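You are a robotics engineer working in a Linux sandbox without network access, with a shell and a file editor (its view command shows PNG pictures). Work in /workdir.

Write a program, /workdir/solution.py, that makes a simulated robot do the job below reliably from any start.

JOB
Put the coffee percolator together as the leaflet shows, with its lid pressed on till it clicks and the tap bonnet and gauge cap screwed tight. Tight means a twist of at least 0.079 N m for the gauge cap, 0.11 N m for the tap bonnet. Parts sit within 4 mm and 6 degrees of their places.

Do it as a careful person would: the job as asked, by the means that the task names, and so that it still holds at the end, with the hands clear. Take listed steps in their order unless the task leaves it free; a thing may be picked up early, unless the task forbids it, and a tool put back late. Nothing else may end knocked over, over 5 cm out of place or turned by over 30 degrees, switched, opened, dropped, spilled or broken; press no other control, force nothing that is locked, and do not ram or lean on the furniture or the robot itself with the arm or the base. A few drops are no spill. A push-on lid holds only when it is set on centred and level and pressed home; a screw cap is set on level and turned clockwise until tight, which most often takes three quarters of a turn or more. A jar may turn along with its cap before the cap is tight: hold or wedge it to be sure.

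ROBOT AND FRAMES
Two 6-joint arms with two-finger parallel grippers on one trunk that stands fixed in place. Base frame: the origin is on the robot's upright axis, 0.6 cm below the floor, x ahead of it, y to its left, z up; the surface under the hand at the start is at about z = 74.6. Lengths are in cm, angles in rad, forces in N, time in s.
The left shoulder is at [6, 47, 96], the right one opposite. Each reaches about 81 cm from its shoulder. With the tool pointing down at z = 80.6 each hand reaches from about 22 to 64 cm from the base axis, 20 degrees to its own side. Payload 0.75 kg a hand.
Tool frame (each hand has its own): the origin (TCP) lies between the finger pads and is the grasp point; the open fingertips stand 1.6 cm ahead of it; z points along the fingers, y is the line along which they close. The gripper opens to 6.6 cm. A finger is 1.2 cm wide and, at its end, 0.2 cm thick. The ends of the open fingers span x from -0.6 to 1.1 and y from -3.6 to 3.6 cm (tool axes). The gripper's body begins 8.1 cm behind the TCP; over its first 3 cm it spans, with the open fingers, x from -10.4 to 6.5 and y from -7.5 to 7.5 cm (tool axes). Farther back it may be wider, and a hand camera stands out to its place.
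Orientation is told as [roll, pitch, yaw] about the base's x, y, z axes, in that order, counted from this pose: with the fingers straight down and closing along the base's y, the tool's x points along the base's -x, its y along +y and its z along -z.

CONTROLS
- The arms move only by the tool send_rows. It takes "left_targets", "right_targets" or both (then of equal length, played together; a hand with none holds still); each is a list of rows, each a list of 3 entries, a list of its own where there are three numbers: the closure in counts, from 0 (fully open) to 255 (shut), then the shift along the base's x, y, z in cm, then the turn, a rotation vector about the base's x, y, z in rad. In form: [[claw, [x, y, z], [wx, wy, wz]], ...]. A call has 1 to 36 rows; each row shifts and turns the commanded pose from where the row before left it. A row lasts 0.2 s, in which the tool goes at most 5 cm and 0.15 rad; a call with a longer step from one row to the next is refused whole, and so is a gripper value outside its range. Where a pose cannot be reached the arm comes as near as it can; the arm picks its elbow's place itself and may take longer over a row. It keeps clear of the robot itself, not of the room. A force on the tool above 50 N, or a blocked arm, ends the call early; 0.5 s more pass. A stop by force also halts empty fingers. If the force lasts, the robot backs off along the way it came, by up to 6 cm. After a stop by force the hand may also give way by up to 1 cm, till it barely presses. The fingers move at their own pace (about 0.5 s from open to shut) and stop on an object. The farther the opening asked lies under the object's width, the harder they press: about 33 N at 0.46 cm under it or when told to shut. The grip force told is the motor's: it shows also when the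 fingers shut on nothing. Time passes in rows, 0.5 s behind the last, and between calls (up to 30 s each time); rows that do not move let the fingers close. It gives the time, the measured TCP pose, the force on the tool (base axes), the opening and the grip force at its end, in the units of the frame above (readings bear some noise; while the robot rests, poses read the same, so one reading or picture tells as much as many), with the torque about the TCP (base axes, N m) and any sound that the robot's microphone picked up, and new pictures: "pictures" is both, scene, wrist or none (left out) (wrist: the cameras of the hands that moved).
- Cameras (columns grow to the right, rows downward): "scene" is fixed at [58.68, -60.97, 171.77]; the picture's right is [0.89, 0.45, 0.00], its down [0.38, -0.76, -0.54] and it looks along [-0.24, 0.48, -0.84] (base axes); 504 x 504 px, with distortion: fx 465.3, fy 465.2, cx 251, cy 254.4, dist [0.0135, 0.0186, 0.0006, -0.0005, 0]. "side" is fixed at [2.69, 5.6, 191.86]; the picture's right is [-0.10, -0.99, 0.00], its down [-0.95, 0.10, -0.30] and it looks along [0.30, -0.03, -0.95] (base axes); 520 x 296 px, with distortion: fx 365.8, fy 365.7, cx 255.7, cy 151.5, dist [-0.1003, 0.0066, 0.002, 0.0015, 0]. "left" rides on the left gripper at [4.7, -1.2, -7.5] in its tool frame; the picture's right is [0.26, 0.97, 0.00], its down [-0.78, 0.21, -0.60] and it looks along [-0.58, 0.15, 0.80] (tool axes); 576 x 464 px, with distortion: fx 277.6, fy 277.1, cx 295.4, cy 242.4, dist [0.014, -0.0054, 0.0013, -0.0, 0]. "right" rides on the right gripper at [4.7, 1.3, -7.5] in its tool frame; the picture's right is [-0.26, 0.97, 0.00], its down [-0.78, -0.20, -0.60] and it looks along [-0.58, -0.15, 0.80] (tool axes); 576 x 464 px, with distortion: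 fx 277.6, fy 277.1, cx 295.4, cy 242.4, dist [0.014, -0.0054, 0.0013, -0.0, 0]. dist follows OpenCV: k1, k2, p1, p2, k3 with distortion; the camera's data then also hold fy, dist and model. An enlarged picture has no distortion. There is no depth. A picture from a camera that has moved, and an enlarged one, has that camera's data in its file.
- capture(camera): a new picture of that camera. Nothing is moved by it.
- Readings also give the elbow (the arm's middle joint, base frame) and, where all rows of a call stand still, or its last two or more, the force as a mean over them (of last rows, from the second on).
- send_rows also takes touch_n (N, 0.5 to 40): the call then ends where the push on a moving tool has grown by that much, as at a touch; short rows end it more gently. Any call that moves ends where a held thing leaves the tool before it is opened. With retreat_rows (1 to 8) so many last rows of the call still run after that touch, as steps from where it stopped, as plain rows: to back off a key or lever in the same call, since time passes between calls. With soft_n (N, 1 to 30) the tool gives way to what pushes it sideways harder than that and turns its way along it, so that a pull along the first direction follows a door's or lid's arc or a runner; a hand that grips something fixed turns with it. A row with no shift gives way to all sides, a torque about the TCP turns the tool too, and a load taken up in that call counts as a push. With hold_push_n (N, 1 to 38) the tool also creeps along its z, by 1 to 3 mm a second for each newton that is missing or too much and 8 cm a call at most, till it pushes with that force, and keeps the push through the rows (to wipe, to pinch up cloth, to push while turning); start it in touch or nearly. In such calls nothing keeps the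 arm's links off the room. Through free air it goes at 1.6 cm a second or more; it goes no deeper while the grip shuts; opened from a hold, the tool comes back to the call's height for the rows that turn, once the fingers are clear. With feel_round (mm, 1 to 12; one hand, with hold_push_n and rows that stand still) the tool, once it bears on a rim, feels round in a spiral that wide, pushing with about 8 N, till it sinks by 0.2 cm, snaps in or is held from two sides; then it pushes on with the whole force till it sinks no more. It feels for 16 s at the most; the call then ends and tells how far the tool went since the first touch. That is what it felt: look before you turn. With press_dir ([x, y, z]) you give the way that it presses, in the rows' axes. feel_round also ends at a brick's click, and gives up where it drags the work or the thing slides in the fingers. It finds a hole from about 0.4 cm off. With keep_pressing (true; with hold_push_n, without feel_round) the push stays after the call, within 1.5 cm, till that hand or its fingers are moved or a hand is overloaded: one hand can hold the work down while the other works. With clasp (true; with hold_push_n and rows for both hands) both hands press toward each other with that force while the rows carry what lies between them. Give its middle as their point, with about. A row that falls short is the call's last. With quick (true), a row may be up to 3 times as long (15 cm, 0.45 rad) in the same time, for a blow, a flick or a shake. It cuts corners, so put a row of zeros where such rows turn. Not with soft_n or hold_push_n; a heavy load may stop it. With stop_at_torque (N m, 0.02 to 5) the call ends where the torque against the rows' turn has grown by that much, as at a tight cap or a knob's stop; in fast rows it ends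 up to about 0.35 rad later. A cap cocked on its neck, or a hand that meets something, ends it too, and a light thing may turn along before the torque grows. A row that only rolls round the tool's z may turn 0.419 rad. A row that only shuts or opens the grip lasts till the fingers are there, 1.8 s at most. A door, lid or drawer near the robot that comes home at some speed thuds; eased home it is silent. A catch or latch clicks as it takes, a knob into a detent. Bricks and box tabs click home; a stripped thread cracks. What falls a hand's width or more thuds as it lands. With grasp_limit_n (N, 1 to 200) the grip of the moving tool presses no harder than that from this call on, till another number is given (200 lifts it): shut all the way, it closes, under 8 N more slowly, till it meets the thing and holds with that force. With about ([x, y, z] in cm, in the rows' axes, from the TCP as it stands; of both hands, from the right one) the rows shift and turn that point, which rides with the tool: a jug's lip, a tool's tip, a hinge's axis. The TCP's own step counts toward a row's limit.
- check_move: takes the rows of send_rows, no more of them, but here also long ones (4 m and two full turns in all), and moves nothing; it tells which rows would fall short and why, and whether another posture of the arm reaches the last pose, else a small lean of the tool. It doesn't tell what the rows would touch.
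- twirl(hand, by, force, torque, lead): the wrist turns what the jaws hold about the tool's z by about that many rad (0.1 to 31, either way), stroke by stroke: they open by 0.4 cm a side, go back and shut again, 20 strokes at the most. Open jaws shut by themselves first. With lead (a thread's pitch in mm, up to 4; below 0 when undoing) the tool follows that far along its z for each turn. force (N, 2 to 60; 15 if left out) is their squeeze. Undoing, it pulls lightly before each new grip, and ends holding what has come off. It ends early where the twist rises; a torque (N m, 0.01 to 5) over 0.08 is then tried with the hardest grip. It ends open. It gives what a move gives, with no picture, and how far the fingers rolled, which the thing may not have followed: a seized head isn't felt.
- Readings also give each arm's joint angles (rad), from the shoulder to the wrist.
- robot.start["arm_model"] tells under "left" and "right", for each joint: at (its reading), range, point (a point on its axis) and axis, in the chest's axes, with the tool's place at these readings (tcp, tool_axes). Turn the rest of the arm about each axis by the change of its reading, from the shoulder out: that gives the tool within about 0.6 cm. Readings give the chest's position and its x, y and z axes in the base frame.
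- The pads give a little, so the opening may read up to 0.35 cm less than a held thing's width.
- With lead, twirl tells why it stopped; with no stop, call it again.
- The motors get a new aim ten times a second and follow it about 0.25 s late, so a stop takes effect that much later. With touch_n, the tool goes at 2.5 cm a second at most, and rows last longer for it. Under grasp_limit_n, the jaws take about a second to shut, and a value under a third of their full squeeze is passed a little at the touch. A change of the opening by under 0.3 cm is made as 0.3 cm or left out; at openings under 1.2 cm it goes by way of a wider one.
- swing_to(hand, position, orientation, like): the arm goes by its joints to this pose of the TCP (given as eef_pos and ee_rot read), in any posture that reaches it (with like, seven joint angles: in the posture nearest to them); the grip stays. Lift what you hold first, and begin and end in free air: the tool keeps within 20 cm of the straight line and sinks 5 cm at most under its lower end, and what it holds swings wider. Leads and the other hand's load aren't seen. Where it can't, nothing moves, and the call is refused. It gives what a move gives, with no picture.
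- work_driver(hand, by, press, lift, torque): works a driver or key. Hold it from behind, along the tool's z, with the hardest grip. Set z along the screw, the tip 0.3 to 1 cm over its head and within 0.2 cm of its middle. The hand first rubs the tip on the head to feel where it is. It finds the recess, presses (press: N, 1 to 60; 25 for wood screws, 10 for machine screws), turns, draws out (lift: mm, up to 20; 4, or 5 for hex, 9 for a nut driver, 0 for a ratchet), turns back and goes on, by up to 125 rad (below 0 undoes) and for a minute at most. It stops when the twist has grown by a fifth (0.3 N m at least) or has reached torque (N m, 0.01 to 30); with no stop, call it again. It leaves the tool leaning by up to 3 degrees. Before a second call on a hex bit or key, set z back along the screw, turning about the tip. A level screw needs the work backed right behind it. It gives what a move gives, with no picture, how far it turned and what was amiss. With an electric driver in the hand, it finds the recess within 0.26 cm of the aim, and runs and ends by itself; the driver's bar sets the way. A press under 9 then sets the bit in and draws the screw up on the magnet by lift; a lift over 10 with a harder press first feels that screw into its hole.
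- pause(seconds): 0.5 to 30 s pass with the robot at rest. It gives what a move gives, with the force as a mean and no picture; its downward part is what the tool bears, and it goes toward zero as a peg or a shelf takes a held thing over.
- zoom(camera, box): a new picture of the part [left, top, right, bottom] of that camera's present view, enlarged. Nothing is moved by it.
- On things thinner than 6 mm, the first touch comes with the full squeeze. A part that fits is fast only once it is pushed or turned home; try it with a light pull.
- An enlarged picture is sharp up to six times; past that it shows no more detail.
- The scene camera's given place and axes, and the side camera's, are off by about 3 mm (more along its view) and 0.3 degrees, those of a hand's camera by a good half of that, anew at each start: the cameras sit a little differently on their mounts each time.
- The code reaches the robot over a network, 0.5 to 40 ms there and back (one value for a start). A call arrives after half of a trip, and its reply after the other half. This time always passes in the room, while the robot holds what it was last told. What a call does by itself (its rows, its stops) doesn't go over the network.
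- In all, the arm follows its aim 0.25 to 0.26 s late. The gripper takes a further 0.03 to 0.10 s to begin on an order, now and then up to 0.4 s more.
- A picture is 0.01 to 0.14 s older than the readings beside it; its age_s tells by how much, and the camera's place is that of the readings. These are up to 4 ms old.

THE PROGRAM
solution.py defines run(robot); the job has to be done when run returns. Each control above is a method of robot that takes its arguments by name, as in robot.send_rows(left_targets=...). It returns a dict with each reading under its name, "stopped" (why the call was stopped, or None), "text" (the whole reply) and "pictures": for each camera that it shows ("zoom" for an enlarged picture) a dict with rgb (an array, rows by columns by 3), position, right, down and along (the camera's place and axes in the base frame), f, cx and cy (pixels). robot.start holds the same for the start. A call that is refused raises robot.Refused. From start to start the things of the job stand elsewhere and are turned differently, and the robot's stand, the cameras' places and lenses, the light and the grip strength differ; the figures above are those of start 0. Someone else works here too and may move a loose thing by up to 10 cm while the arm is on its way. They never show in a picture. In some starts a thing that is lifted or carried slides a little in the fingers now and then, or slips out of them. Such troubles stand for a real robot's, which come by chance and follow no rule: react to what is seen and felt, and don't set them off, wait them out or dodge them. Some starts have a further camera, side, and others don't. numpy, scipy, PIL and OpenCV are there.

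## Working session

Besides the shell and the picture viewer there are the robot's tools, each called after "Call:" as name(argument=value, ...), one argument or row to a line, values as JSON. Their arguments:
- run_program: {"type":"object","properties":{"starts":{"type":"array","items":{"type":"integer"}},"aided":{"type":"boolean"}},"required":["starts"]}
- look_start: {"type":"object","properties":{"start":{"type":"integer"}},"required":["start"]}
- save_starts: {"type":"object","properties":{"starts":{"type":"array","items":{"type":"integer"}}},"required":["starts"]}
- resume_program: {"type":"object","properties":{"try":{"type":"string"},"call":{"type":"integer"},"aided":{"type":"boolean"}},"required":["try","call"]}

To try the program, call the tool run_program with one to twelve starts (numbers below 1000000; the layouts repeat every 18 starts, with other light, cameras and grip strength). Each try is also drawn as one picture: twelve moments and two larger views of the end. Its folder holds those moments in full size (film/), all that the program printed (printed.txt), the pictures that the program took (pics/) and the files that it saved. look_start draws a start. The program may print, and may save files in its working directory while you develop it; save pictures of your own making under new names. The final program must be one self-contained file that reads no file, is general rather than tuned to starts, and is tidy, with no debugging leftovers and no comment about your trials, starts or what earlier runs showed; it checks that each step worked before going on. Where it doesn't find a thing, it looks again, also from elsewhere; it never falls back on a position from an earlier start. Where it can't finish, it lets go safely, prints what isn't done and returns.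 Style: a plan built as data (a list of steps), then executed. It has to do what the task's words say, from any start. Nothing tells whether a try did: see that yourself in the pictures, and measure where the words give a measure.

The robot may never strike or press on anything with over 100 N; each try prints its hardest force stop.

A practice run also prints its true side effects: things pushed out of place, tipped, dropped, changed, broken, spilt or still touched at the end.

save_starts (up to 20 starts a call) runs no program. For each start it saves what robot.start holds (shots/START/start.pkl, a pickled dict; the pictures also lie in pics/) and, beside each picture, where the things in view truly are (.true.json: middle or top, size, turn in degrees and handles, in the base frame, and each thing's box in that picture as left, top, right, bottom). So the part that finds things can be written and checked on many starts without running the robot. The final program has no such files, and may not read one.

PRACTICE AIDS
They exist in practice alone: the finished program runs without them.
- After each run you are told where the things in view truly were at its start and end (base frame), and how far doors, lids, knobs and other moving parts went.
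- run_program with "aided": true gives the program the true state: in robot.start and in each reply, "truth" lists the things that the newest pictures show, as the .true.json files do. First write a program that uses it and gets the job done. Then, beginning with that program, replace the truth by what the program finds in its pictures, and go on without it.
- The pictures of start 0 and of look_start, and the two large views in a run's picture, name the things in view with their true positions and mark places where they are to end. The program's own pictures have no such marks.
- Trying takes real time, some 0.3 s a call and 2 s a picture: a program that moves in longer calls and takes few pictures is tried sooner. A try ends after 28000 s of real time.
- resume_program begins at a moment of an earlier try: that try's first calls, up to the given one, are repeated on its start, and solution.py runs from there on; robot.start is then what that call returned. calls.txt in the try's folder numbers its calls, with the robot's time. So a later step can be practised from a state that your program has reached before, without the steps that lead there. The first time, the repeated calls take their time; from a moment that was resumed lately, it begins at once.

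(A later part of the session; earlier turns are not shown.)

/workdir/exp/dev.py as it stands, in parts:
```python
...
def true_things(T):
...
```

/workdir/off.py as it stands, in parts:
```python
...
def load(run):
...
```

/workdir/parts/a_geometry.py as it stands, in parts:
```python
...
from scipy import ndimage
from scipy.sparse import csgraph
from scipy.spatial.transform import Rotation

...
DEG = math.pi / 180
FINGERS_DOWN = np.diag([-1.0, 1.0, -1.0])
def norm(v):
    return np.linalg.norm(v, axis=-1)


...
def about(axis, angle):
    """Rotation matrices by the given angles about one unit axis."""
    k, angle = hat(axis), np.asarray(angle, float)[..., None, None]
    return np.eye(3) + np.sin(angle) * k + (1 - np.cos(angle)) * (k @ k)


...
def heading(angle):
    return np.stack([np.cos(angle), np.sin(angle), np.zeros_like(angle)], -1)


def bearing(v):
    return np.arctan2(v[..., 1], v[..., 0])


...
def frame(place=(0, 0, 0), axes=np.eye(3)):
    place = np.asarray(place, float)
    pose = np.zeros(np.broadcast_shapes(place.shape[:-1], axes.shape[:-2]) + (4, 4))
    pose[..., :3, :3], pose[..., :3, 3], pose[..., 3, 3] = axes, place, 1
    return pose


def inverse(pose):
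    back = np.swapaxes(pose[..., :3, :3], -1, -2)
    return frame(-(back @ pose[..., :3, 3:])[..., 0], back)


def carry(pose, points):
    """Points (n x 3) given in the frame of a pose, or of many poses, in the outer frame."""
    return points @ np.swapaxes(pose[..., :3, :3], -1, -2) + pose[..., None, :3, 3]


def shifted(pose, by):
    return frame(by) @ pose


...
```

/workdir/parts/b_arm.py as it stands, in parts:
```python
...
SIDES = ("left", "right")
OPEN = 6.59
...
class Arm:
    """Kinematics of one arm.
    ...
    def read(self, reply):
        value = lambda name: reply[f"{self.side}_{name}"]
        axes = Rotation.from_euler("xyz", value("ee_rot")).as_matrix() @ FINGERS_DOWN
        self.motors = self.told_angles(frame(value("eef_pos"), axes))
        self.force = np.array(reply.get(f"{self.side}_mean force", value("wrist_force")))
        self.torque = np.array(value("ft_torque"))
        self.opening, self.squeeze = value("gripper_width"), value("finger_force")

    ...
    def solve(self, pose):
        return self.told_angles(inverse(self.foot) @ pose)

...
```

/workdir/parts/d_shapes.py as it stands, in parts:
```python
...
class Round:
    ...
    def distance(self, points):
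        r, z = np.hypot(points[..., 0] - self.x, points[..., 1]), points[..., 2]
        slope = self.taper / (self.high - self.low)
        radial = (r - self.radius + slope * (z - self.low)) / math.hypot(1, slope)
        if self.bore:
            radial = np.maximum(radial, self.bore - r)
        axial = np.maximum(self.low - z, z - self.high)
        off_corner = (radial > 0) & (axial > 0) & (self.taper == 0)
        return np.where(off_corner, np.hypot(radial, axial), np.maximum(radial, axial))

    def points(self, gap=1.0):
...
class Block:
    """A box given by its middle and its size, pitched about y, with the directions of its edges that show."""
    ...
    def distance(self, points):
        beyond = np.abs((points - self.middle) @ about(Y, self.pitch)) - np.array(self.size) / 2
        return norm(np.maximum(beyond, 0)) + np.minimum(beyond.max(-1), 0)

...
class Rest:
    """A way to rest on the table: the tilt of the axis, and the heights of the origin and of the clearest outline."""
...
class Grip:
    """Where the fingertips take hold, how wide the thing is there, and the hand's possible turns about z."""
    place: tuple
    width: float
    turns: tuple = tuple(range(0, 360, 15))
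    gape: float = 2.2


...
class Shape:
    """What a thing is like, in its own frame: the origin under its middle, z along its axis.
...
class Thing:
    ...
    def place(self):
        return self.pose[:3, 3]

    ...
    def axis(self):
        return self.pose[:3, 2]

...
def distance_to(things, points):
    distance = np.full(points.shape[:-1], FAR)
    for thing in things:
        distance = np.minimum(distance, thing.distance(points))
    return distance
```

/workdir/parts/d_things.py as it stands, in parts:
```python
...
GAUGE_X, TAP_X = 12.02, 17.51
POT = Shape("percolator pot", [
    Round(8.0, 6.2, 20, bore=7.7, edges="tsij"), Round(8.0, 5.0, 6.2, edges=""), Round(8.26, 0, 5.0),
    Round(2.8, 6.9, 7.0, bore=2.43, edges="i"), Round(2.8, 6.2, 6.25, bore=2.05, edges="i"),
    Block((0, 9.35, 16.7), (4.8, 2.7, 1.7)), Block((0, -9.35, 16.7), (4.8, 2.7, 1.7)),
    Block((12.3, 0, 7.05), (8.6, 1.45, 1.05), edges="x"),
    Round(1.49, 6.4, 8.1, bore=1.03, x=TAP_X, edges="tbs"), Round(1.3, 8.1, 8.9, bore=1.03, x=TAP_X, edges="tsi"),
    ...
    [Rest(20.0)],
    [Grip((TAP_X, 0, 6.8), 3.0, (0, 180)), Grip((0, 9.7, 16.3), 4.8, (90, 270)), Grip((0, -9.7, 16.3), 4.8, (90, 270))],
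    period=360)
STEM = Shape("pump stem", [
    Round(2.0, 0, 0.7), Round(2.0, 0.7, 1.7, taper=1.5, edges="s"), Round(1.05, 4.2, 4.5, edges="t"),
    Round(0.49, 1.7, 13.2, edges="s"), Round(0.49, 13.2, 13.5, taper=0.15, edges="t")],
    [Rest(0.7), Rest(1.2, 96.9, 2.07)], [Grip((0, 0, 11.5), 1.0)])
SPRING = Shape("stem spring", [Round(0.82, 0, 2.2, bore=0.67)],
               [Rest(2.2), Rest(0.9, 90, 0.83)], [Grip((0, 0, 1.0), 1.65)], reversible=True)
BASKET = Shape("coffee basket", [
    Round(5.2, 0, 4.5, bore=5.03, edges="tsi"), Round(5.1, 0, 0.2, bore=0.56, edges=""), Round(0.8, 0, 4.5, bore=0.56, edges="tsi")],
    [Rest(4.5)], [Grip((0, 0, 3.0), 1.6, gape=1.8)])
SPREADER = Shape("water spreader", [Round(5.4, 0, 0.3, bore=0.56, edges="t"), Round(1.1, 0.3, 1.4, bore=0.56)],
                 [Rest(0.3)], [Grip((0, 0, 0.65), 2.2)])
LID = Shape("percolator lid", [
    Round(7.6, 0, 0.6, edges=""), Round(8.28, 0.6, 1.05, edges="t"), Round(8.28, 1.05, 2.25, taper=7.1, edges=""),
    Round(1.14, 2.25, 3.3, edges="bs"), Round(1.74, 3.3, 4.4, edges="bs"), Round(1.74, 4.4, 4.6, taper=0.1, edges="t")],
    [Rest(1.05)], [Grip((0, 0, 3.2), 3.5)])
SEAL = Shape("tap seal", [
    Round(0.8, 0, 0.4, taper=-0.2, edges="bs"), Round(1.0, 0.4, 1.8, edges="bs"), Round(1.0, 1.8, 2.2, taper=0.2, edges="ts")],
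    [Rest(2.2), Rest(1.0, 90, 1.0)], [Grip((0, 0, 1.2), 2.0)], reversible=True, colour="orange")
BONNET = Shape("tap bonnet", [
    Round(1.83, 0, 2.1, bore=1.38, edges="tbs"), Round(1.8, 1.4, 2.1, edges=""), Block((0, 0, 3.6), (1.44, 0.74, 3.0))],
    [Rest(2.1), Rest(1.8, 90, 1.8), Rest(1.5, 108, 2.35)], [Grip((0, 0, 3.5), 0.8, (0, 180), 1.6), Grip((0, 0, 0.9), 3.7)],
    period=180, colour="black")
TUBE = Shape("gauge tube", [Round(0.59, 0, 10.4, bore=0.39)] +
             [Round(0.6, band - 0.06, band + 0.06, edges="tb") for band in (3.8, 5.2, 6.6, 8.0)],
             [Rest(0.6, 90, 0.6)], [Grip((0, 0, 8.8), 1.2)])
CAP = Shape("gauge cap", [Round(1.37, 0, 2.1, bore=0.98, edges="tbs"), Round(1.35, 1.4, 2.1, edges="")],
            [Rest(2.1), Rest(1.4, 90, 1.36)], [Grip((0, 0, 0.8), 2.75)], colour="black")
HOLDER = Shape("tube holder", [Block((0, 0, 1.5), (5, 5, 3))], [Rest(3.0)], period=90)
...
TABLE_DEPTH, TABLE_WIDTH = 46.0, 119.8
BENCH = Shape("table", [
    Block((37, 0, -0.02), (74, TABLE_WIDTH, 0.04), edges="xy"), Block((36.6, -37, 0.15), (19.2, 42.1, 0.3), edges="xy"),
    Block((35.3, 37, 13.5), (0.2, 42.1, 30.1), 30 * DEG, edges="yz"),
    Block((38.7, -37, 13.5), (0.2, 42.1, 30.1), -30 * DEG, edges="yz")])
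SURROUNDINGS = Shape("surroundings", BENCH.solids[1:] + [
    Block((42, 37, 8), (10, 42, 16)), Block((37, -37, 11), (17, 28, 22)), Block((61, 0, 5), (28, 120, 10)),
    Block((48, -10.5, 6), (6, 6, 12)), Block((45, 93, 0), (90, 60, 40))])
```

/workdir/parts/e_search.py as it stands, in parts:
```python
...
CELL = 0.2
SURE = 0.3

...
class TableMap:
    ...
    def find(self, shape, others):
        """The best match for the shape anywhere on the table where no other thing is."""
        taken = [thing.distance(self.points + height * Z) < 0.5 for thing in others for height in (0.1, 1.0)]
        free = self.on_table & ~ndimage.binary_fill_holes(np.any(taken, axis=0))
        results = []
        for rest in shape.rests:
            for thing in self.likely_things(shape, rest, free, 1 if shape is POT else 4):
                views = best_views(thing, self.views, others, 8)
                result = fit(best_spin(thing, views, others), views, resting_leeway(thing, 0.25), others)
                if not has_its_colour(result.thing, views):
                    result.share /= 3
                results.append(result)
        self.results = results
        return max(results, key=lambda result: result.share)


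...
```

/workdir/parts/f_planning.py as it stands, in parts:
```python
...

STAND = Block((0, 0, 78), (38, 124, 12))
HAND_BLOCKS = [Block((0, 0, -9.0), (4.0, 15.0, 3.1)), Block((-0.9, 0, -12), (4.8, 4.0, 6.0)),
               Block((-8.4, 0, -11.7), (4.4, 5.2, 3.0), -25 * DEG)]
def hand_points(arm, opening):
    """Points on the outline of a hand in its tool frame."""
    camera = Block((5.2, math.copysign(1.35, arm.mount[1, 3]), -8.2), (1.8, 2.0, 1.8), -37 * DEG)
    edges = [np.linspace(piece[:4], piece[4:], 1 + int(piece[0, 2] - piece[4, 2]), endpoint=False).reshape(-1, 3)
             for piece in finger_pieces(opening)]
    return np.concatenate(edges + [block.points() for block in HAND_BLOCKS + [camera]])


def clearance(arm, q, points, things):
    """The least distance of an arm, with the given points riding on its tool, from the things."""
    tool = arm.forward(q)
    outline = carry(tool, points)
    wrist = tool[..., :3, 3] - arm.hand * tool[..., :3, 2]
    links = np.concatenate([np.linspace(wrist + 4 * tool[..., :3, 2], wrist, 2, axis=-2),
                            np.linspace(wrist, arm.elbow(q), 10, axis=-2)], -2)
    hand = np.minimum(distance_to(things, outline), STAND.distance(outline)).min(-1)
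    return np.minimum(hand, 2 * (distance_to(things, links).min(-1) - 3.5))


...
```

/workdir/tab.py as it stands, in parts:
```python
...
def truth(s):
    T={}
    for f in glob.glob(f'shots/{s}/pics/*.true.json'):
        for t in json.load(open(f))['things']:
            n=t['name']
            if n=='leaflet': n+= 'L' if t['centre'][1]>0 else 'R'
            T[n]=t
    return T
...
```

```bash
cd /workdir && python3 - <<'E'
s=open('parts/d_shapes.py').read()
s=s.replace('''        radial = (r - self.radius + slope * (z - self.low)) / math.hypot(1, slope)
        if self.bore:
            radial = np.maximum(radial, self.bore - r)
        axial = np.maximum(self.low - z, z - self.high)
        off_corner = (radial > 0) & (axial > 0) & (self.taper == 0)
        return np.where(off_corner, np.hypot(radial, axial), np.maximum(radial, axial))
''','''        mantle = (r - self.radius + slope * (z - self.low)) / math.hypot(1, slope)
        radial = r - self.radius + min(self.taper, 0)
        if self.bore:
            radial = np.maximum(radial, self.bore - r)
        axial = np.maximum(self.low - z, z - self.high)
        return np.maximum(mantle, np.where((radial > 0) & (axial > 0), np.hypot(radial, axial), np.maximum(radial, axial)))
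''').replace("Where the fingertips take hold","Where the pads take hold")
open('parts/d_shapes.py','w').write(s)
s=open('parts/d_things.py').read()
for a,b in [("TAP_X, 0, 6.8","TAP_X, 0, 7.2"),("9.7, 16.3","9.7, 16.7"),("0, 0, 11.5","0, 0, 11.9"),("(0, 0, 1.0), 1.65","(0, 0, 1.3), 1.65"),("(0, 0, 3.0), 1.6","(0, 0, 3.3), 1.6"),("0, 0, 0.65","0, 0, 0.95"),("0, 0, 3.2","0, 0, 3.8"),("(0, 0, 1.2), 2.0","(0, 0, 1.6), 2.0"),("(0, 0, 3.5), 0.8","(0, 0, 3.9), 0.8"),("(0, 0, 0.9), 3.7","(0, 0, 1.2), 3.7"),("0, 0, 8.8","0, 0, 9.4"),("(0, 0, 0.8), 2.75","(0, 0, 1.2), 2.75"),("[Rest(2.1), Rest(1.8, 90, 1.8), Rest(1.5, 108, 2.35)]","[Rest(1.8, 90, 1.8), Rest(1.5, 108, 2.35), Rest(2.1)]")]:
    assert a in s,a; s=s.replace(a,b)
s+='''STAND = Shape("robot's stand", [Block((0, 0, 78), (38, 124, 12))])


@dataclass(frozen=True)
class Seat:
    """Where a part belongs on the pot.

    The heights are those of the part's foot: above everything, where it first engages, where it is let go, and at home.
    Play is how far off centre it may come in; twist is what tightens a screwed part, in N m.
    """
    part: Shape
    x: float
    over: float
    mouth: float
    release: float
    home: float
    play: float
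    twist: float = 0.0
'''
open('parts/d_things.py','w').write(s)
s=open('parts/e_search.py').read()
s=s.replace('''                    result.share /= 3
''','''                    result.share /= 3
                if rest is not shape.rests[0]:
                    result.share *= 0.75
''').replace("SURE = 0.3","SURE = 0.2")
open('parts/e_search.py','w').write(s)

s=open('parts/f_planning.py').read()
s=s.replace("STAND = Block((0, 0, 78), (38, 124, 12))\n","").replace("np.minimum(distance_to(things, outline), STAND.distance(outline)).min(-1)","distance_to(things, outline).min(-1)")
s+='''

# --------------------------------------------------------------------------- choosing grasps and places

PAD = np.array([0.33, 0, 1.25])
PITCHES = np.arange(-60, 61, 7.5) * DEG
TURNS = frame(axes=about(Z, np.arange(0, 360, 15) * DEG))
APPROACH = 6.0


def grasps(grip, pitches, pad=PAD):
    """Poses of the tool in a thing's frame, by pitch about the line of closing and by turn about the thing's axis."""
    axes = about(Z, np.array(grip.turns) * DEG) @ about(Y, pitches)[:, None] @ FINGERS_DOWN
    return frame(grip.place, axes) @ frame(-pad)


def backed(pose, by):
    return pose @ frame(-by * Z)


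def strain(arm, poses, points, things, table):
    """How awkward each pose of the tool is for the arm; infinite where it can't be reached or something is in the way."""
    q = arm.solve(poses)
    margin = arm.margin(q)
    usable = (margin > 0.03) & (carry(poses, points)[..., 2].min(-1) > table + 0.12)
    room = clearance(arm, q[usable], points, things)
    cost = np.full(usable.shape, np.inf)
    cost[usable] = np.where(room > 0.1, 0.5 / np.clip(room, 0.1, 3) + 0.08 / margin[usable] + 0.4 * np.abs(q[usable, 3]), np.inf)
    return cost


def picking_strain(arm, thing, grip, grasp, others, table):
    poses, points = thing.pose @ grasp, hand_points(arm, min(grip.width + grip.gape, OPEN))
    cost = np.max([strain(arm, pose, points, others, table)
                   for pose in (poses, backed(poses, APPROACH / 2), backed(poses, APPROACH), shifted(poses, 4 * Z))], axis=0)
    return np.where(thing.shape.distance(carry(grasp, points)).min(-1) > 0.05, cost, np.inf)


def placing_strain(arm, grip, poses, heights, others, table):
    points = hand_points(arm, grip.width + 1.0)
    return np.max([strain(arm, shifted(poses, height * Z), points, others, table) for height in heights], axis=0)


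@dataclass
class Carry:
    """A way to take a thing somewhere: the tool's pose in the thing's frame is its grasp."""
    cost: float
    arm: Arm = None
    thing: Thing = None
    grip: Grip = None
    grasp: np.ndarray = None


def plan_carry(arm, thing, goal, drop, others, table, on_axis=False):
    """The best grasp with which the arm both lifts the thing and lowers it onto the goal from so high above."""
    best = Carry(np.inf)
    ends = [thing]
    if thing.shape.reversible and thing.axis[2] < 0.9:
        ends.append(Thing(thing.shape, thing.pose @ frame(thing.shape.height * Z, about(X, math.pi))))
    for grip in thing.shape.grips[:1 if on_axis else None]:
        pitches = np.zeros(1) if on_axis else PITCHES
        options = grasps(grip, pitches, PAD * [0, 0, 1] if on_axis else PAD)
        placing = placing_strain(arm, grip, goal @ TURNS @ options[:, :1], (0, drop / 2, drop), others, table).min(1)
        for end in ends if np.isfinite(placing).any() else ():
            cost = picking_strain(arm, end, grip, options, others, table) + (placing + 3 * pitches ** 2)[:, None]
            cost += 10 * np.abs((end.pose @ options)[..., 2, 1])
            if cost.min() < best.cost:
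                best = Carry(cost.min(), arm, end, grip, options.reshape(-1, 4, 4)[cost.argmin()])
    return best


def free_spots(shape, bench, things):
    """Places on the table with room for a thing of the shape, and how much room there is."""
    x, y = np.meshgrid(np.arange(shape.radius + 2.5, TABLE_DEPTH, 2.0), np.arange(-50, 51, 2.0))
    spots = carry(bench.pose, np.stack([x, y, 0 * x], -1).reshape(-1, 3))
    ring = shape.radius * heading(np.arange(0, math.tau, 0.4))
    points = np.concatenate([share * ring + height * Z for share in (0.3, 1) for height in (0.3, 7, 15)])
    room = distance_to(things, spots[:, None] + points).min(1)
    return spots[room > 1.5], room[room > 1.5]


POT_WALL = np.concatenate([8.3 * heading(np.arange(0, math.tau, 0.15)) + height * Z for height in (0.3, 5, 19)])
POT_FITTINGS = POT.points[norm(POT.points[:, :2]) > 9][::5]


def pot_route(pot, bench, fixed, loose, shortfall):
    """Poses through which the pot slides to where the shortfall is least; it crosses loose things only if it must."""
    steps = np.meshgrid(np.arange(-17, 4) * 1.5, np.arange(-15, 16) * 1.5, np.arange(-22, 23) * 10 * DEG, indexing="ij")
    states = np.stack(steps, -1)

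    def poses_at(values):
        return frame(pot.place + values * [1, 1, 0], about(Z, values[..., 2]) @ pot.pose[:3, :3])

    def room(things):
        fittings = np.array([distance_to(things, carry(slab, POT_FITTINGS)).min(-1) for slab in poses])
        return np.minimum(distance_to(things, carry(poses[:, :, :1], POT_WALL)).min(-1), 0.7 * fittings).ravel()

    poses, start = poses_at(states), norm(states).argmin()
    from_edge = carry(inverse(bench.pose), poses[..., :3, 3].reshape(-1, 3))[:, 0] - 8.3
    firm, soft = np.minimum(room(fixed), from_edge), room(loose)
    toll = 1 + np.maximum(2.5 - np.minimum(firm, soft), 0) ** 2 + 15 * (soft < 0.9)
    toll[firm < min(0.9, firm[start] - 0.1)] = 1e6
    pairs = cKDTree(states.reshape(-1, 3) / [1.5, 1.5, 10 * DEG]).query_pairs(1.8, output_type="ndarray").T
    lengths = norm(np.subtract(*states.reshape(-1, 3)[pairs]) * [1, 1, 8]) * toll[pairs].mean(0)
    totals, before = csgraph.dijkstra(coo_matrix((lengths, pairs), (toll.size,) * 2), False, start, True)
    way = [np.argmin(totals + 3 * toll + 20 * shortfall(poses).ravel())]
    while way[0] != start:
        way.insert(0, before[way[0]])
    route = states.reshape(-1, 3)[way]
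    route[1:-1] = (route[:-2] + 2 * route[1:-1] + route[2:]) / 4
    return poses_at(route)


def plan_drag(arms, route, others, table):
    """The grasp that takes the pot farthest along its route, and the number of poses it gets through."""
    best, reached = Carry(np.inf), 0
    pot = Thing(POT, route[0])
    for arm in arms:
        for grip in POT.grips:
            options = grasps(grip, PITCHES).reshape(-1, 4, 4)
            cost = picking_strain(arm, pot, grip, options, others, table) + grip.place[2] / 3 + 3 * options[:, 2, 2]
            for grasp, first in zip(options[np.isfinite(cost)], cost[np.isfinite(cost)]):
                along = placing_strain(arm, grip, route @ grasp, (0, 3), others, table)
                count = int(np.cumprod(along < 2.5).sum())
                total = first + along[:count].max(initial=0) + (len(route) - count) + 4 * (count < len(route))
                if count > 1 and total < best.cost:
                    best, reached = Carry(total, arm, pot, grip, grasp), count
    return best, reached
'''
open('parts/f_planning.py','w').write(s)
s=open('parts/a_geometry.py').read()
s=s.replace("from scipy.sparse import csgraph\n","from scipy.sparse import coo_matrix, csgraph\nfrom scipy.spatial import cKDTree\n"); open('parts/a_geometry.py','w').write(s)
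E
cat tab.py | head -20; cat > t3.py <<'E'
from off import *
from tab import truth
S=pickle.load(open('shots/0/start.pkl','rb')); arms=L,R=[Arm(s,S) for s in SIDES]
def beyond(arm,poses,x,reach): return np.maximum(norm((poses[...,:3,3]+x*poses[...,:3,0]-arm.shoulder)[...,:2])-reach,0)
inside=lambda p:beyond(L,p,0,58); outside=lambda p:beyond(R,p,0,60)+beyond(R,p,GAUGE_X,52)+beyond(R,p,TAP_X,52)
SEATS=[Seat(STEM,0,21.5,7,6.2,6.2,.3),Seat(SPRING,0,22,19.7,15.5,10.7,.2),Seat(BASKET,0,21.5,19.7,12.9,12.9,.15),Seat(SPREADER,0,22,19.7,17.4,17.4,.15),Seat(LID,0,22,20,19.5,19.4,.1),Seat(SEAL,TAP_X,12,8.9,7.9,6.7,.15),Seat(BONNET,TAP_X,12,8.9,8.3,8.1,.1,.11),Seat(TUBE,GAUGE_X,19,17.4,8.6,7,.05),Seat(CAP,GAUGE_X,20,17.4,16.8,16.6,.1,.079)]
for s in map(int,sys.argv[1:]):
    T=truth(s); W=true_things(T); table=W[POT].place[2]
    lf=[t for k,t in T.items() if k.startswith('leaflet')][0]; sg=np.sign(lf['centre'][1])
    bench=Thing(BENCH,frame([*lf['centre'][:2],table],about(Z,(lf['yaw']+90*sg)*DEG))@frame((-37,-37*sg,0))); fixed=[Thing(SURROUNDINGS,bench.pose),Thing(STAND,frame())]
    d=lambda p:'(%.0f,%.0f,%.0f)'%(*p[:2,3],bearing(p[:3,0])/DEG); out='%d edge %.0f %s'%(s,bench.place[0],d(W[POT].pose)); pot=W.pop(POT); done=[]; t=time.time()
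    for seat in SEATS:
        sf={STEM:lambda p:inside(p)+.15*outside(p),LID:outside}.get(seat.part)
        if sf and {STEM:inside,LID:outside}[seat.part](pot.pose)>1.5:
            route=pot_route(pot,bench,fixed,list(W.values()),sf); pts=carry(route,np.r_[POT_WALL,POT_FITTINGS]); hit=[k for k,x in W.items() if x.distance(pts).min()<.8]
            out+='\n    ->%s in %.1f out %.1f HIT%s'%(d(route[-1]),inside(route[-1]),outside(route[-1]),[k.name for k in hit])
            pot=Thing(POT,route[-1])
            while len(route)>1:
                c,n=plan_drag(arms,route,fixed+list(W.values()),table)
                if not n: out+=' STUCK'; break
                out+=' %s:%d/%.0f:%d'%(c.arm.side[0],POT.grips.index(c.grip),np.arccos(-c.grasp[2,2])/DEG,n); route=route[n-1:]
            out+=' |'
        if seat.part in W:
            th=W.pop(seat.part); oth=fixed+list(W.values())+[pot]+[Thing(x.part,pot.pose@frame((x.x,0,x.home))) for x in done]
            c=min((plan_carry(a,th,pot.pose@frame((seat.x,0,seat.release)),seat.over-seat.release,oth,table,bool(seat.twist)) for a in arms),key=lambda c:c.cost)
            out+=' %s %s'%(seat.part.name.split()[1][:4],'NO' if c.arm is None else '%s%.0f/%.1f'%(c.arm.side[0],np.arccos(-c.grasp[2,2])/DEG,c.cost))
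        done.append(seat)
    print(out.replace('HIT[]',''),'%.0fs'%(time.time()-t),flush=True)
E
export OMP_NUM_THREADS=1 OPENBLAS_NUM_THREADS=1; python3 t3.py 0 1 2 3 4 5 6 7 8 2>&1 | tail -30 & python3 t3.py 9 10 11 12 13 14 15 16 17 > v/o.txt 2>&1; wait; tail -30 v/o.txt
```

```text
import json,glob,sys,pickle
def truth(s):
    T={}
    for f in glob.glob(f'shots/{s}/pics/*.true.json'):
        for t in json.load(open(f))['things']:
            n=t['name']
            if n=='leaflet': n+= 'L' if t['centre'][1]>0 else 'R'
            T[n]=t
    return T
if __name__=='__main__':
    A={s:truth(s) for s in range(18)}
    names=sorted({n for T in A.values() for n in T})
    for n in names:
        print(n)
        for s,T in A.items():
            if n in T:
                t=T[n]; print('  ',s,t['centre'],t['size'],t['yaw'],t['tilt'],t['foot_top_z'],{k:v for k,v in t.items() if k not in('name','centre','size','yaw','tilt','foot_top_z','box')} or '')
0 edge 26 (55,-1,174)
    ->(42,2,-166) in 0.0 out 0.4  l:0/8:10 | stem l23/1.5 spri l8/1.5 bask l15/1.4 spre l8/1.3 lid r23/1.4 seal r0/1.9 bonn NO tube r8/2.3 cap r0/1.0 8s
1 edge 27 (58,-1,172)
    ->(40,1,-158) in 0.0 out 0.0  l:0/8:13 | stem l23/1.5 spri l8/1.3 bask l15/1.4 spre l8/1.1 lid r15/1.1 seal r0/2.0 bonn NO tube r8/2.3 cap r0/1.0 7s
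2 edge 20 (44,-5,-4)
    ->(35,-3,-44) in 0.1 out 0.0  r:2/0:7 | stem l23/1.7 spri l23/2.9 bask l15/1.4 spre l15/1.3 lid r8/0.7 seal r0/3.5 bonn NO tube r8/2.2 cap r0/1.1 8s
3 edge 27 (58,-0,178)
    ->(40,1,-162) in 0.0 out 0.0  l:0/8:13 | stem l23/1.5 spri l8/1.3 bask l15/1.4 spre l8/1.1 lid r23/1.3 seal r0/1.9 bonn NO tube r0/1.8 cap r0/1.0 7s
4 edge 32 (53,6,2)
    ->(50,9,-108) in 0.1 out 21.7  r:2/45:10 r:0/8:3 | stem l30/1.7 spri l15/1.9 bask l15/1.4 spre l15/1.3
    ->(53,-2,-138) in 9.6 out 6.4  r:0/8:8 | lid r38/2.3 seal r15/3.2 bonn NO tube r8/2.0 cap r0/1.0 8s
Traceback (most recent call last):
  File "/workdir/t3.py", line 9, in <module>
    lf=[t for k,t in T.items() if k.startswith('leaflet')][0]; sg=np.sign(lf['centre'][1])
       ~~~~~~~~~~~~~~~~~~~~~~~~~~~~~~~~~~~~~~~~~~~~~~~~~~~^^^
IndexError: list index out of range
9 edge 23 (51,2,-176)
    ->(41,1,-166) in 0.0 out 0.0  l:0/0:8 | stem l23/1.5 spri l8/1.5 bask l15/1.4 spre l8/1.2 lid r15/1.3 seal r0/1.8 bonn NO tube r0/1.7 cap r0/1.1 8s
10 edge 28 (61,-6,-177)
    ->(45,-3,-157) in 4.9 out 0.0  r:0/8:12 | stem r30/2.1 spri r23/2.2 bask l23/2.1 spre l23/1.7 lid r23/1.3 seal NO bonn NO tube r0/1.8 cap r0/1.0 7s
11 edge 28 (58,-2,170)
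    ->(44,4,-130) in 0.0 out 3.9  r:0/8:10 | stem l23/1.8 spri l15/1.4 bask l15/1.3 spre l8/1.2
    ->(41,1,-130) in 0.0 out 0.0  r:0/0:3 | lid r23/1.3 seal l23/3.6 bonn NO tube r0/1.7 cap r0/1.0 8s
12 edge 33 (61,10,-177)
    ->(44,2,-147) in 0.8 out 2.7  l:2/30:12 | stem l30/2.2 spri l15/1.4 bask l15/1.4 spre l15/1.3
    ->(43,2,-147) in 0.0 out 1.7  r:0/0:2 | lid r23/1.6 seal r0/1.8 bonn NO tube r0/1.8 cap r0/1.0 8s
13 edge 32 (61,-11,-178)
    ->(43,-5,-178) in 5.9 out 0.0  r:0/0:13 | stem l38/2.8 spri l30/2.2 bask l30/2.2 spre l30/2.2 lid r15/1.0 seal r0/1.9 bonn NO tube r0/1.7 cap r0/1.0 7s
Traceback (most recent call last):
  File "/workdir/t3.py", line 9, in <module>
    lf=[t for k,t in T.items() if k.startswith('leaflet')][0]; sg=np.sign(lf['centre'][1])
       ~~~~~~~~~~~~~~~~~~~~~~~~~~~~~~~~~~~~~~~~~~~~~~~~~~~^^^
IndexError: list index out of range
```

```bash
cd /workdir && ls && wc -l parts/*.py exp/*.py *.py && cat parts/a_geometry.py parts/b_arm.py
```

```text
exp
mont.py
off.py
parts
pics
plot.py
runs
shots
solution.py
src
start0
t1.py
t2.py
t3.py
t4.py
t5.py
t6.py
t7.py
tab.py
v
   103 parts/a_geometry.py
   155 parts/b_arm.py
   159 parts/c_view.py
   188 parts/d_shapes.py
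    74 parts/d_things.py
   128 parts/e_fitting.py
   134 parts/e_search.py
   202 parts/f_planning.py
    50 exp/dev.py
    37 exp/e4.py
    10 exp/e5.py
    34 exp/e6.py
    13 mont.py
    41 off.py
    10 plot.py
   890 solution.py
     8 t1.py
     8 t2.py
    28 t3.py
    10 t4.py
    39 t5.py
    20 t6.py
    13 t7.py
    17 tab.py
  2371 total
"""Puts the coffee percolator together in the order of its leaflet.

Lengths are in cm, angles in rad, forces in N.  A pose is a 4 x 4 matrix in the base frame.
"""
import math
from dataclasses import dataclass, field

import cv2
import numpy as np
from scipy import ndimage
from scipy.sparse import coo_matrix, csgraph
from scipy.spatial import cKDTree
from scipy.spatial.transform import Rotation


class Trouble(Exception):
    """An attempt has not worked; the message tells what was seen or felt."""


# --------------------------------------------------------------------------- geometry

X, Y, Z = np.eye(3)
DEG = math.pi / 180
FINGERS_DOWN = np.diag([-1.0, 1.0, -1.0])


def norm(v):
    return np.linalg.norm(v, axis=-1)


def unit(v):
    v = np.asarray(v, float)
    return v / np.maximum(norm(v), 1e-12)[..., None]


def rot(vector):
    return Rotation.from_rotvec(vector).as_matrix()


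def rotvec(matrix):
    return Rotation.from_matrix(matrix).as_rotvec()


def about(axis, angle):
    """Rotation matrices by the given angles about one unit axis."""
    k, angle = hat(axis), np.asarray(angle, float)[..., None, None]
    return np.eye(3) + np.sin(angle) * k + (1 - np.cos(angle)) * (k @ k)


def hat(v):
    m = np.zeros(v.shape[:-1] + (3, 3))
    m[..., 2, 1], m[..., 0, 2], m[..., 1, 0] = v[..., 0], v[..., 1], v[..., 2]
    return m - np.swapaxes(m, -1, -2)


def turn_onto(a, b):
    """The smallest rotation that takes the unit vector a to b."""
    cross = np.cross(a, b)
    return rot(unit(cross) * math.atan2(norm(cross), a @ b))


def angle_between(a, b):
    return np.arccos(np.clip(np.sum(a * b, axis=-1), -1, 1))


def heading(angle):
    return np.stack([np.cos(angle), np.sin(angle), np.zeros_like(angle)], -1)


def bearing(v):
    return np.arctan2(v[..., 1], v[..., 0])


def wrap(angle):
    return (angle + math.pi) % math.tau - math.pi


def frame(place=(0, 0, 0), axes=np.eye(3)):
    place = np.asarray(place, float)
    pose = np.zeros(np.broadcast_shapes(place.shape[:-1], axes.shape[:-2]) + (4, 4))
    pose[..., :3, :3], pose[..., :3, 3], pose[..., 3, 3] = axes, place, 1
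    return pose


def inverse(pose):
    back = np.swapaxes(pose[..., :3, :3], -1, -2)
    return frame(-(back @ pose[..., :3, 3:])[..., 0], back)


def carry(pose, points):
    """Points (n x 3) given in the frame of a pose, or of many poses, in the outer frame."""
    return points @ np.swapaxes(pose[..., :3, :3], -1, -2) + pose[..., None, :3, 3]


def shifted(pose, by):
    return frame(by) @ pose


def between(start, end, shares):
    """Poses on the straight way from one pose to another."""
    shares = np.asarray(shares, float)[:, None]
    turn = rotvec(end[:3, :3] @ start[:3, :3].T)
    return frame(start[:3, 3] + shares * (end[:3, 3] - start[:3, 3]), rot(shares * turn) @ start[:3, :3])


# --------------------------------------------------------------------------- arms

SIDES = ("left", "right")
OPEN = 6.59
JOINT_LOW = np.array([-2.0, -1.5, 0.5, -2.6, 0.2, -2.95])
JOINT_HIGH = np.array([2.0, 1.17, 2.75, 2.6, 2.1, 2.95])
DEAD_BAND = np.array([0.0055, 0.011, 0.011, 0.002, 0.003, 0.002])
MAX_ROWS = 36


class Arm:
    """Kinematics of one arm.

    Its true joint angles are the motors' plus offsets, and its foot sits a little askew; both are calibrated.
    """

    def __init__(self, side, start):
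        model = start["arm_model"][side]
        points = np.array(model["point"])
        self.side = side
        self.shoulder = points[1] + np.round(start["chest position"], 1)
        self.upper, self.fore = norm(points[3] - points[1]), norm(points[5] - points[3])
        self.hand = norm(model["tcp"] - points[5])
        self.crank = angle_between(unit(points[3] - points[1]), unit(points[5] - points[3]))
        self.crank = model["at"][3] - self.crank
        self.offsets, self.foot = np.zeros(6), frame()
        self.slack = np.zeros(6)
        self.claw = 0
        self.read(start)
        self.mount = self.told_mount = inverse(self.told_pose(self.motors)) @ camera_pose(start["pictures"][side])

    def read(self, reply):
        value = lambda name: reply[f"{self.side}_{name}"]
        axes = Rotation.from_euler("xyz", value("ee_rot")).as_matrix() @ FINGERS_DOWN
        self.motors = self.told_angles(frame(value("eef_pos"), axes))
        self.force = np.array(reply.get(f"{self.side}_mean force", value("wrist_force")))
        self.torque = np.array(value("ft_torque"))
        self.opening, self.squeeze = value("gripper_width"), value("finger_force")

    @property
    def joints(self):
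        return self.motors + self.offsets

    @property
    def pose(self):
        return self.forward(self.joints)

    def elbow(self, q):
        lean = q[..., 1, None] + self.crank
        return self.shoulder + self.upper * (heading(q[..., 0]) * np.sin(lean) + Z * np.cos(lean))

    def forward(self, q):
        return self.foot @ self.told_pose(q)

    def solve(self, pose):
        return self.told_angles(inverse(self.foot) @ pose)

    def told_pose(self, q):
        fore = about(Z, q[..., 0]) @ about(Y, q[..., 1] + q[..., 2])
        axes = fore @ about(Z, q[..., 3]) @ about(Y, q[..., 4]) @ about(Z, q[..., 5])
        return frame(self.elbow(q) + self.fore * fore[..., 2] + self.hand * axes[..., 2], axes)

    def told_angles(self, pose):
        wrist = pose[..., :3, 3] - self.hand * pose[..., :3, 2] - self.shoulder
        a, b = self.upper, self.fore
        bend = np.arccos(np.clip((norm(wrist) ** 2 - a * a - b * b) / (2 * a * b), -1, 1))
        lean = np.arctan2(norm(wrist[..., :2]), wrist[..., 2]) - np.arctan2(b * np.sin(bend), a + b * np.cos(bend))
        m = about(Y, -lean - bend) @ about(Z, -bearing(wrist)) @ pose[..., :3, :3]
        return np.stack([bearing(wrist), lean - self.crank, bend + self.crank,
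                         np.arctan2(m[..., 1, 2], m[..., 0, 2]), np.arccos(np.clip(m[..., 2, 2], -1, 1)),
                         np.arctan2(m[..., 2, 1], -m[..., 2, 0])], -1)

    def margin(self, q):
        """How far true joint angles keep inside the joints' working ranges."""
        motors = q - self.offsets
        return np.minimum(motors - JOINT_LOW, JOINT_HIGH - motors).min(-1)

    def set_opening(self, opening):
        self.claw = int(round(255 * (1 - np.clip(opening / OPEN, 0, 1))))

    def rows(self, path):
        """Rows that lead through true joint angles, and the motors' aim at their end.

        The aim runs ahead of each joint by the dead band of its friction.
        """
        aims, last, slack = [self.motors + self.slack], self.joints, self.slack
        for q in path:
            step = q - last
            lead = np.sign(step) * np.maximum(0.8 * DEAD_BAND, np.sign(step) * slack)
            slack = slack + (lead - slack) * np.clip(np.abs(step) / 0.002 - 0.25, 0, 1)
            aims.append(q - self.offsets + slack)
            last = q
        poses = self.told_pose(np.array(aims))
        shifts = np.diff(poses[:, :3, 3], axis=0)
        turns = rotvec(poses[1:, :3, :3] @ np.swapaxes(poses[:-1, :3, :3], 1, 2))
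        return [[self.claw, s.tolist(), t.tolist()] for s, t in zip(shifts, turns)], aims[-1]

    def count_rows(self, start, end, pace):
        poses = self.forward(np.linspace(start, end, 9))
        shift = norm(np.diff(poses[:, :3, 3], axis=0)).max()
        turn = norm(rotvec(poses[1:, :3, :3] @ np.swapaxes(poses[:-1, :3, :3], 1, 2))).max()
        return 1 + int(max(8 * shift / pace, 8 * turn / 0.1, np.abs(end - start).max() / 0.14))


def camera_pose(picture):
    axes = np.array([picture["right"], picture["down"], picture["along"]]).T
    return frame(picture["position"], Rotation.from_matrix(axes).as_matrix())


class Body:
    """Both arms, moved by way of the robot's controls."""

    def __init__(self, robot):
        self.robot = robot
        self.arms = [Arm(side, robot.start) for side in SIDES]
        self.reply = robot.start

    def call(self, control, **arguments):
        self.reply = getattr(self.robot, control)(**arguments)
        for arm in self.arms:
            arm.read(self.reply)
        return self.reply

    def play(self, paths, rest=0, **options):
        """Moves arms through equally long lists of true joint angles, one row for each."""
        length = len(next(iter(paths.values())))
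        for first in range(0, length, MAX_ROWS - rest):
            aims = {}
            for arm, path in paths.items():
                rows, aims[arm] = arm.rows(path[first:first + MAX_ROWS - rest])
                options[f"{arm.side}_targets"] = rows + [[arm.claw, [0, 0, 0], [0, 0, 0]]] * rest
            reply = self.call("send_rows", **options)
            for arm, aim in aims.items():
                arm.slack = np.clip(aim - arm.motors, -DEAD_BAND, DEAD_BAND) * (not reply["stopped"])
            if reply["stopped"]:
                break
        return self.reply

    def glide(self, arm, goal, pace=1.5, **options):
        """Moves the tool along a straight line."""
        start = arm.pose
        turn = norm(rotvec(goal[:3, :3] @ start[:3, :3].T))
        count = 1 + int(max(norm(goal[:3, 3] - start[:3, 3]) / pace, turn / 0.09))
        return self.play({arm: arm.solve(between(start, goal, np.arange(1, count + 1) / count))}, **options)

    def swing(self, goals, pace=3.0, **options):
        """Moves one arm or both straight through joint space."""
        count = max(arm.count_rows(arm.joints, q, pace) for arm, q in goals.items())
        return self.play({arm: np.linspace(arm.joints, q, count + 1)[1:] for arm, q in goals.items()}, **options)

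    def grip(self, arm, opening, **options):
        arm.set_opening(opening)
        return self.play({arm: [arm.joints]}, rest=2, **options)
```

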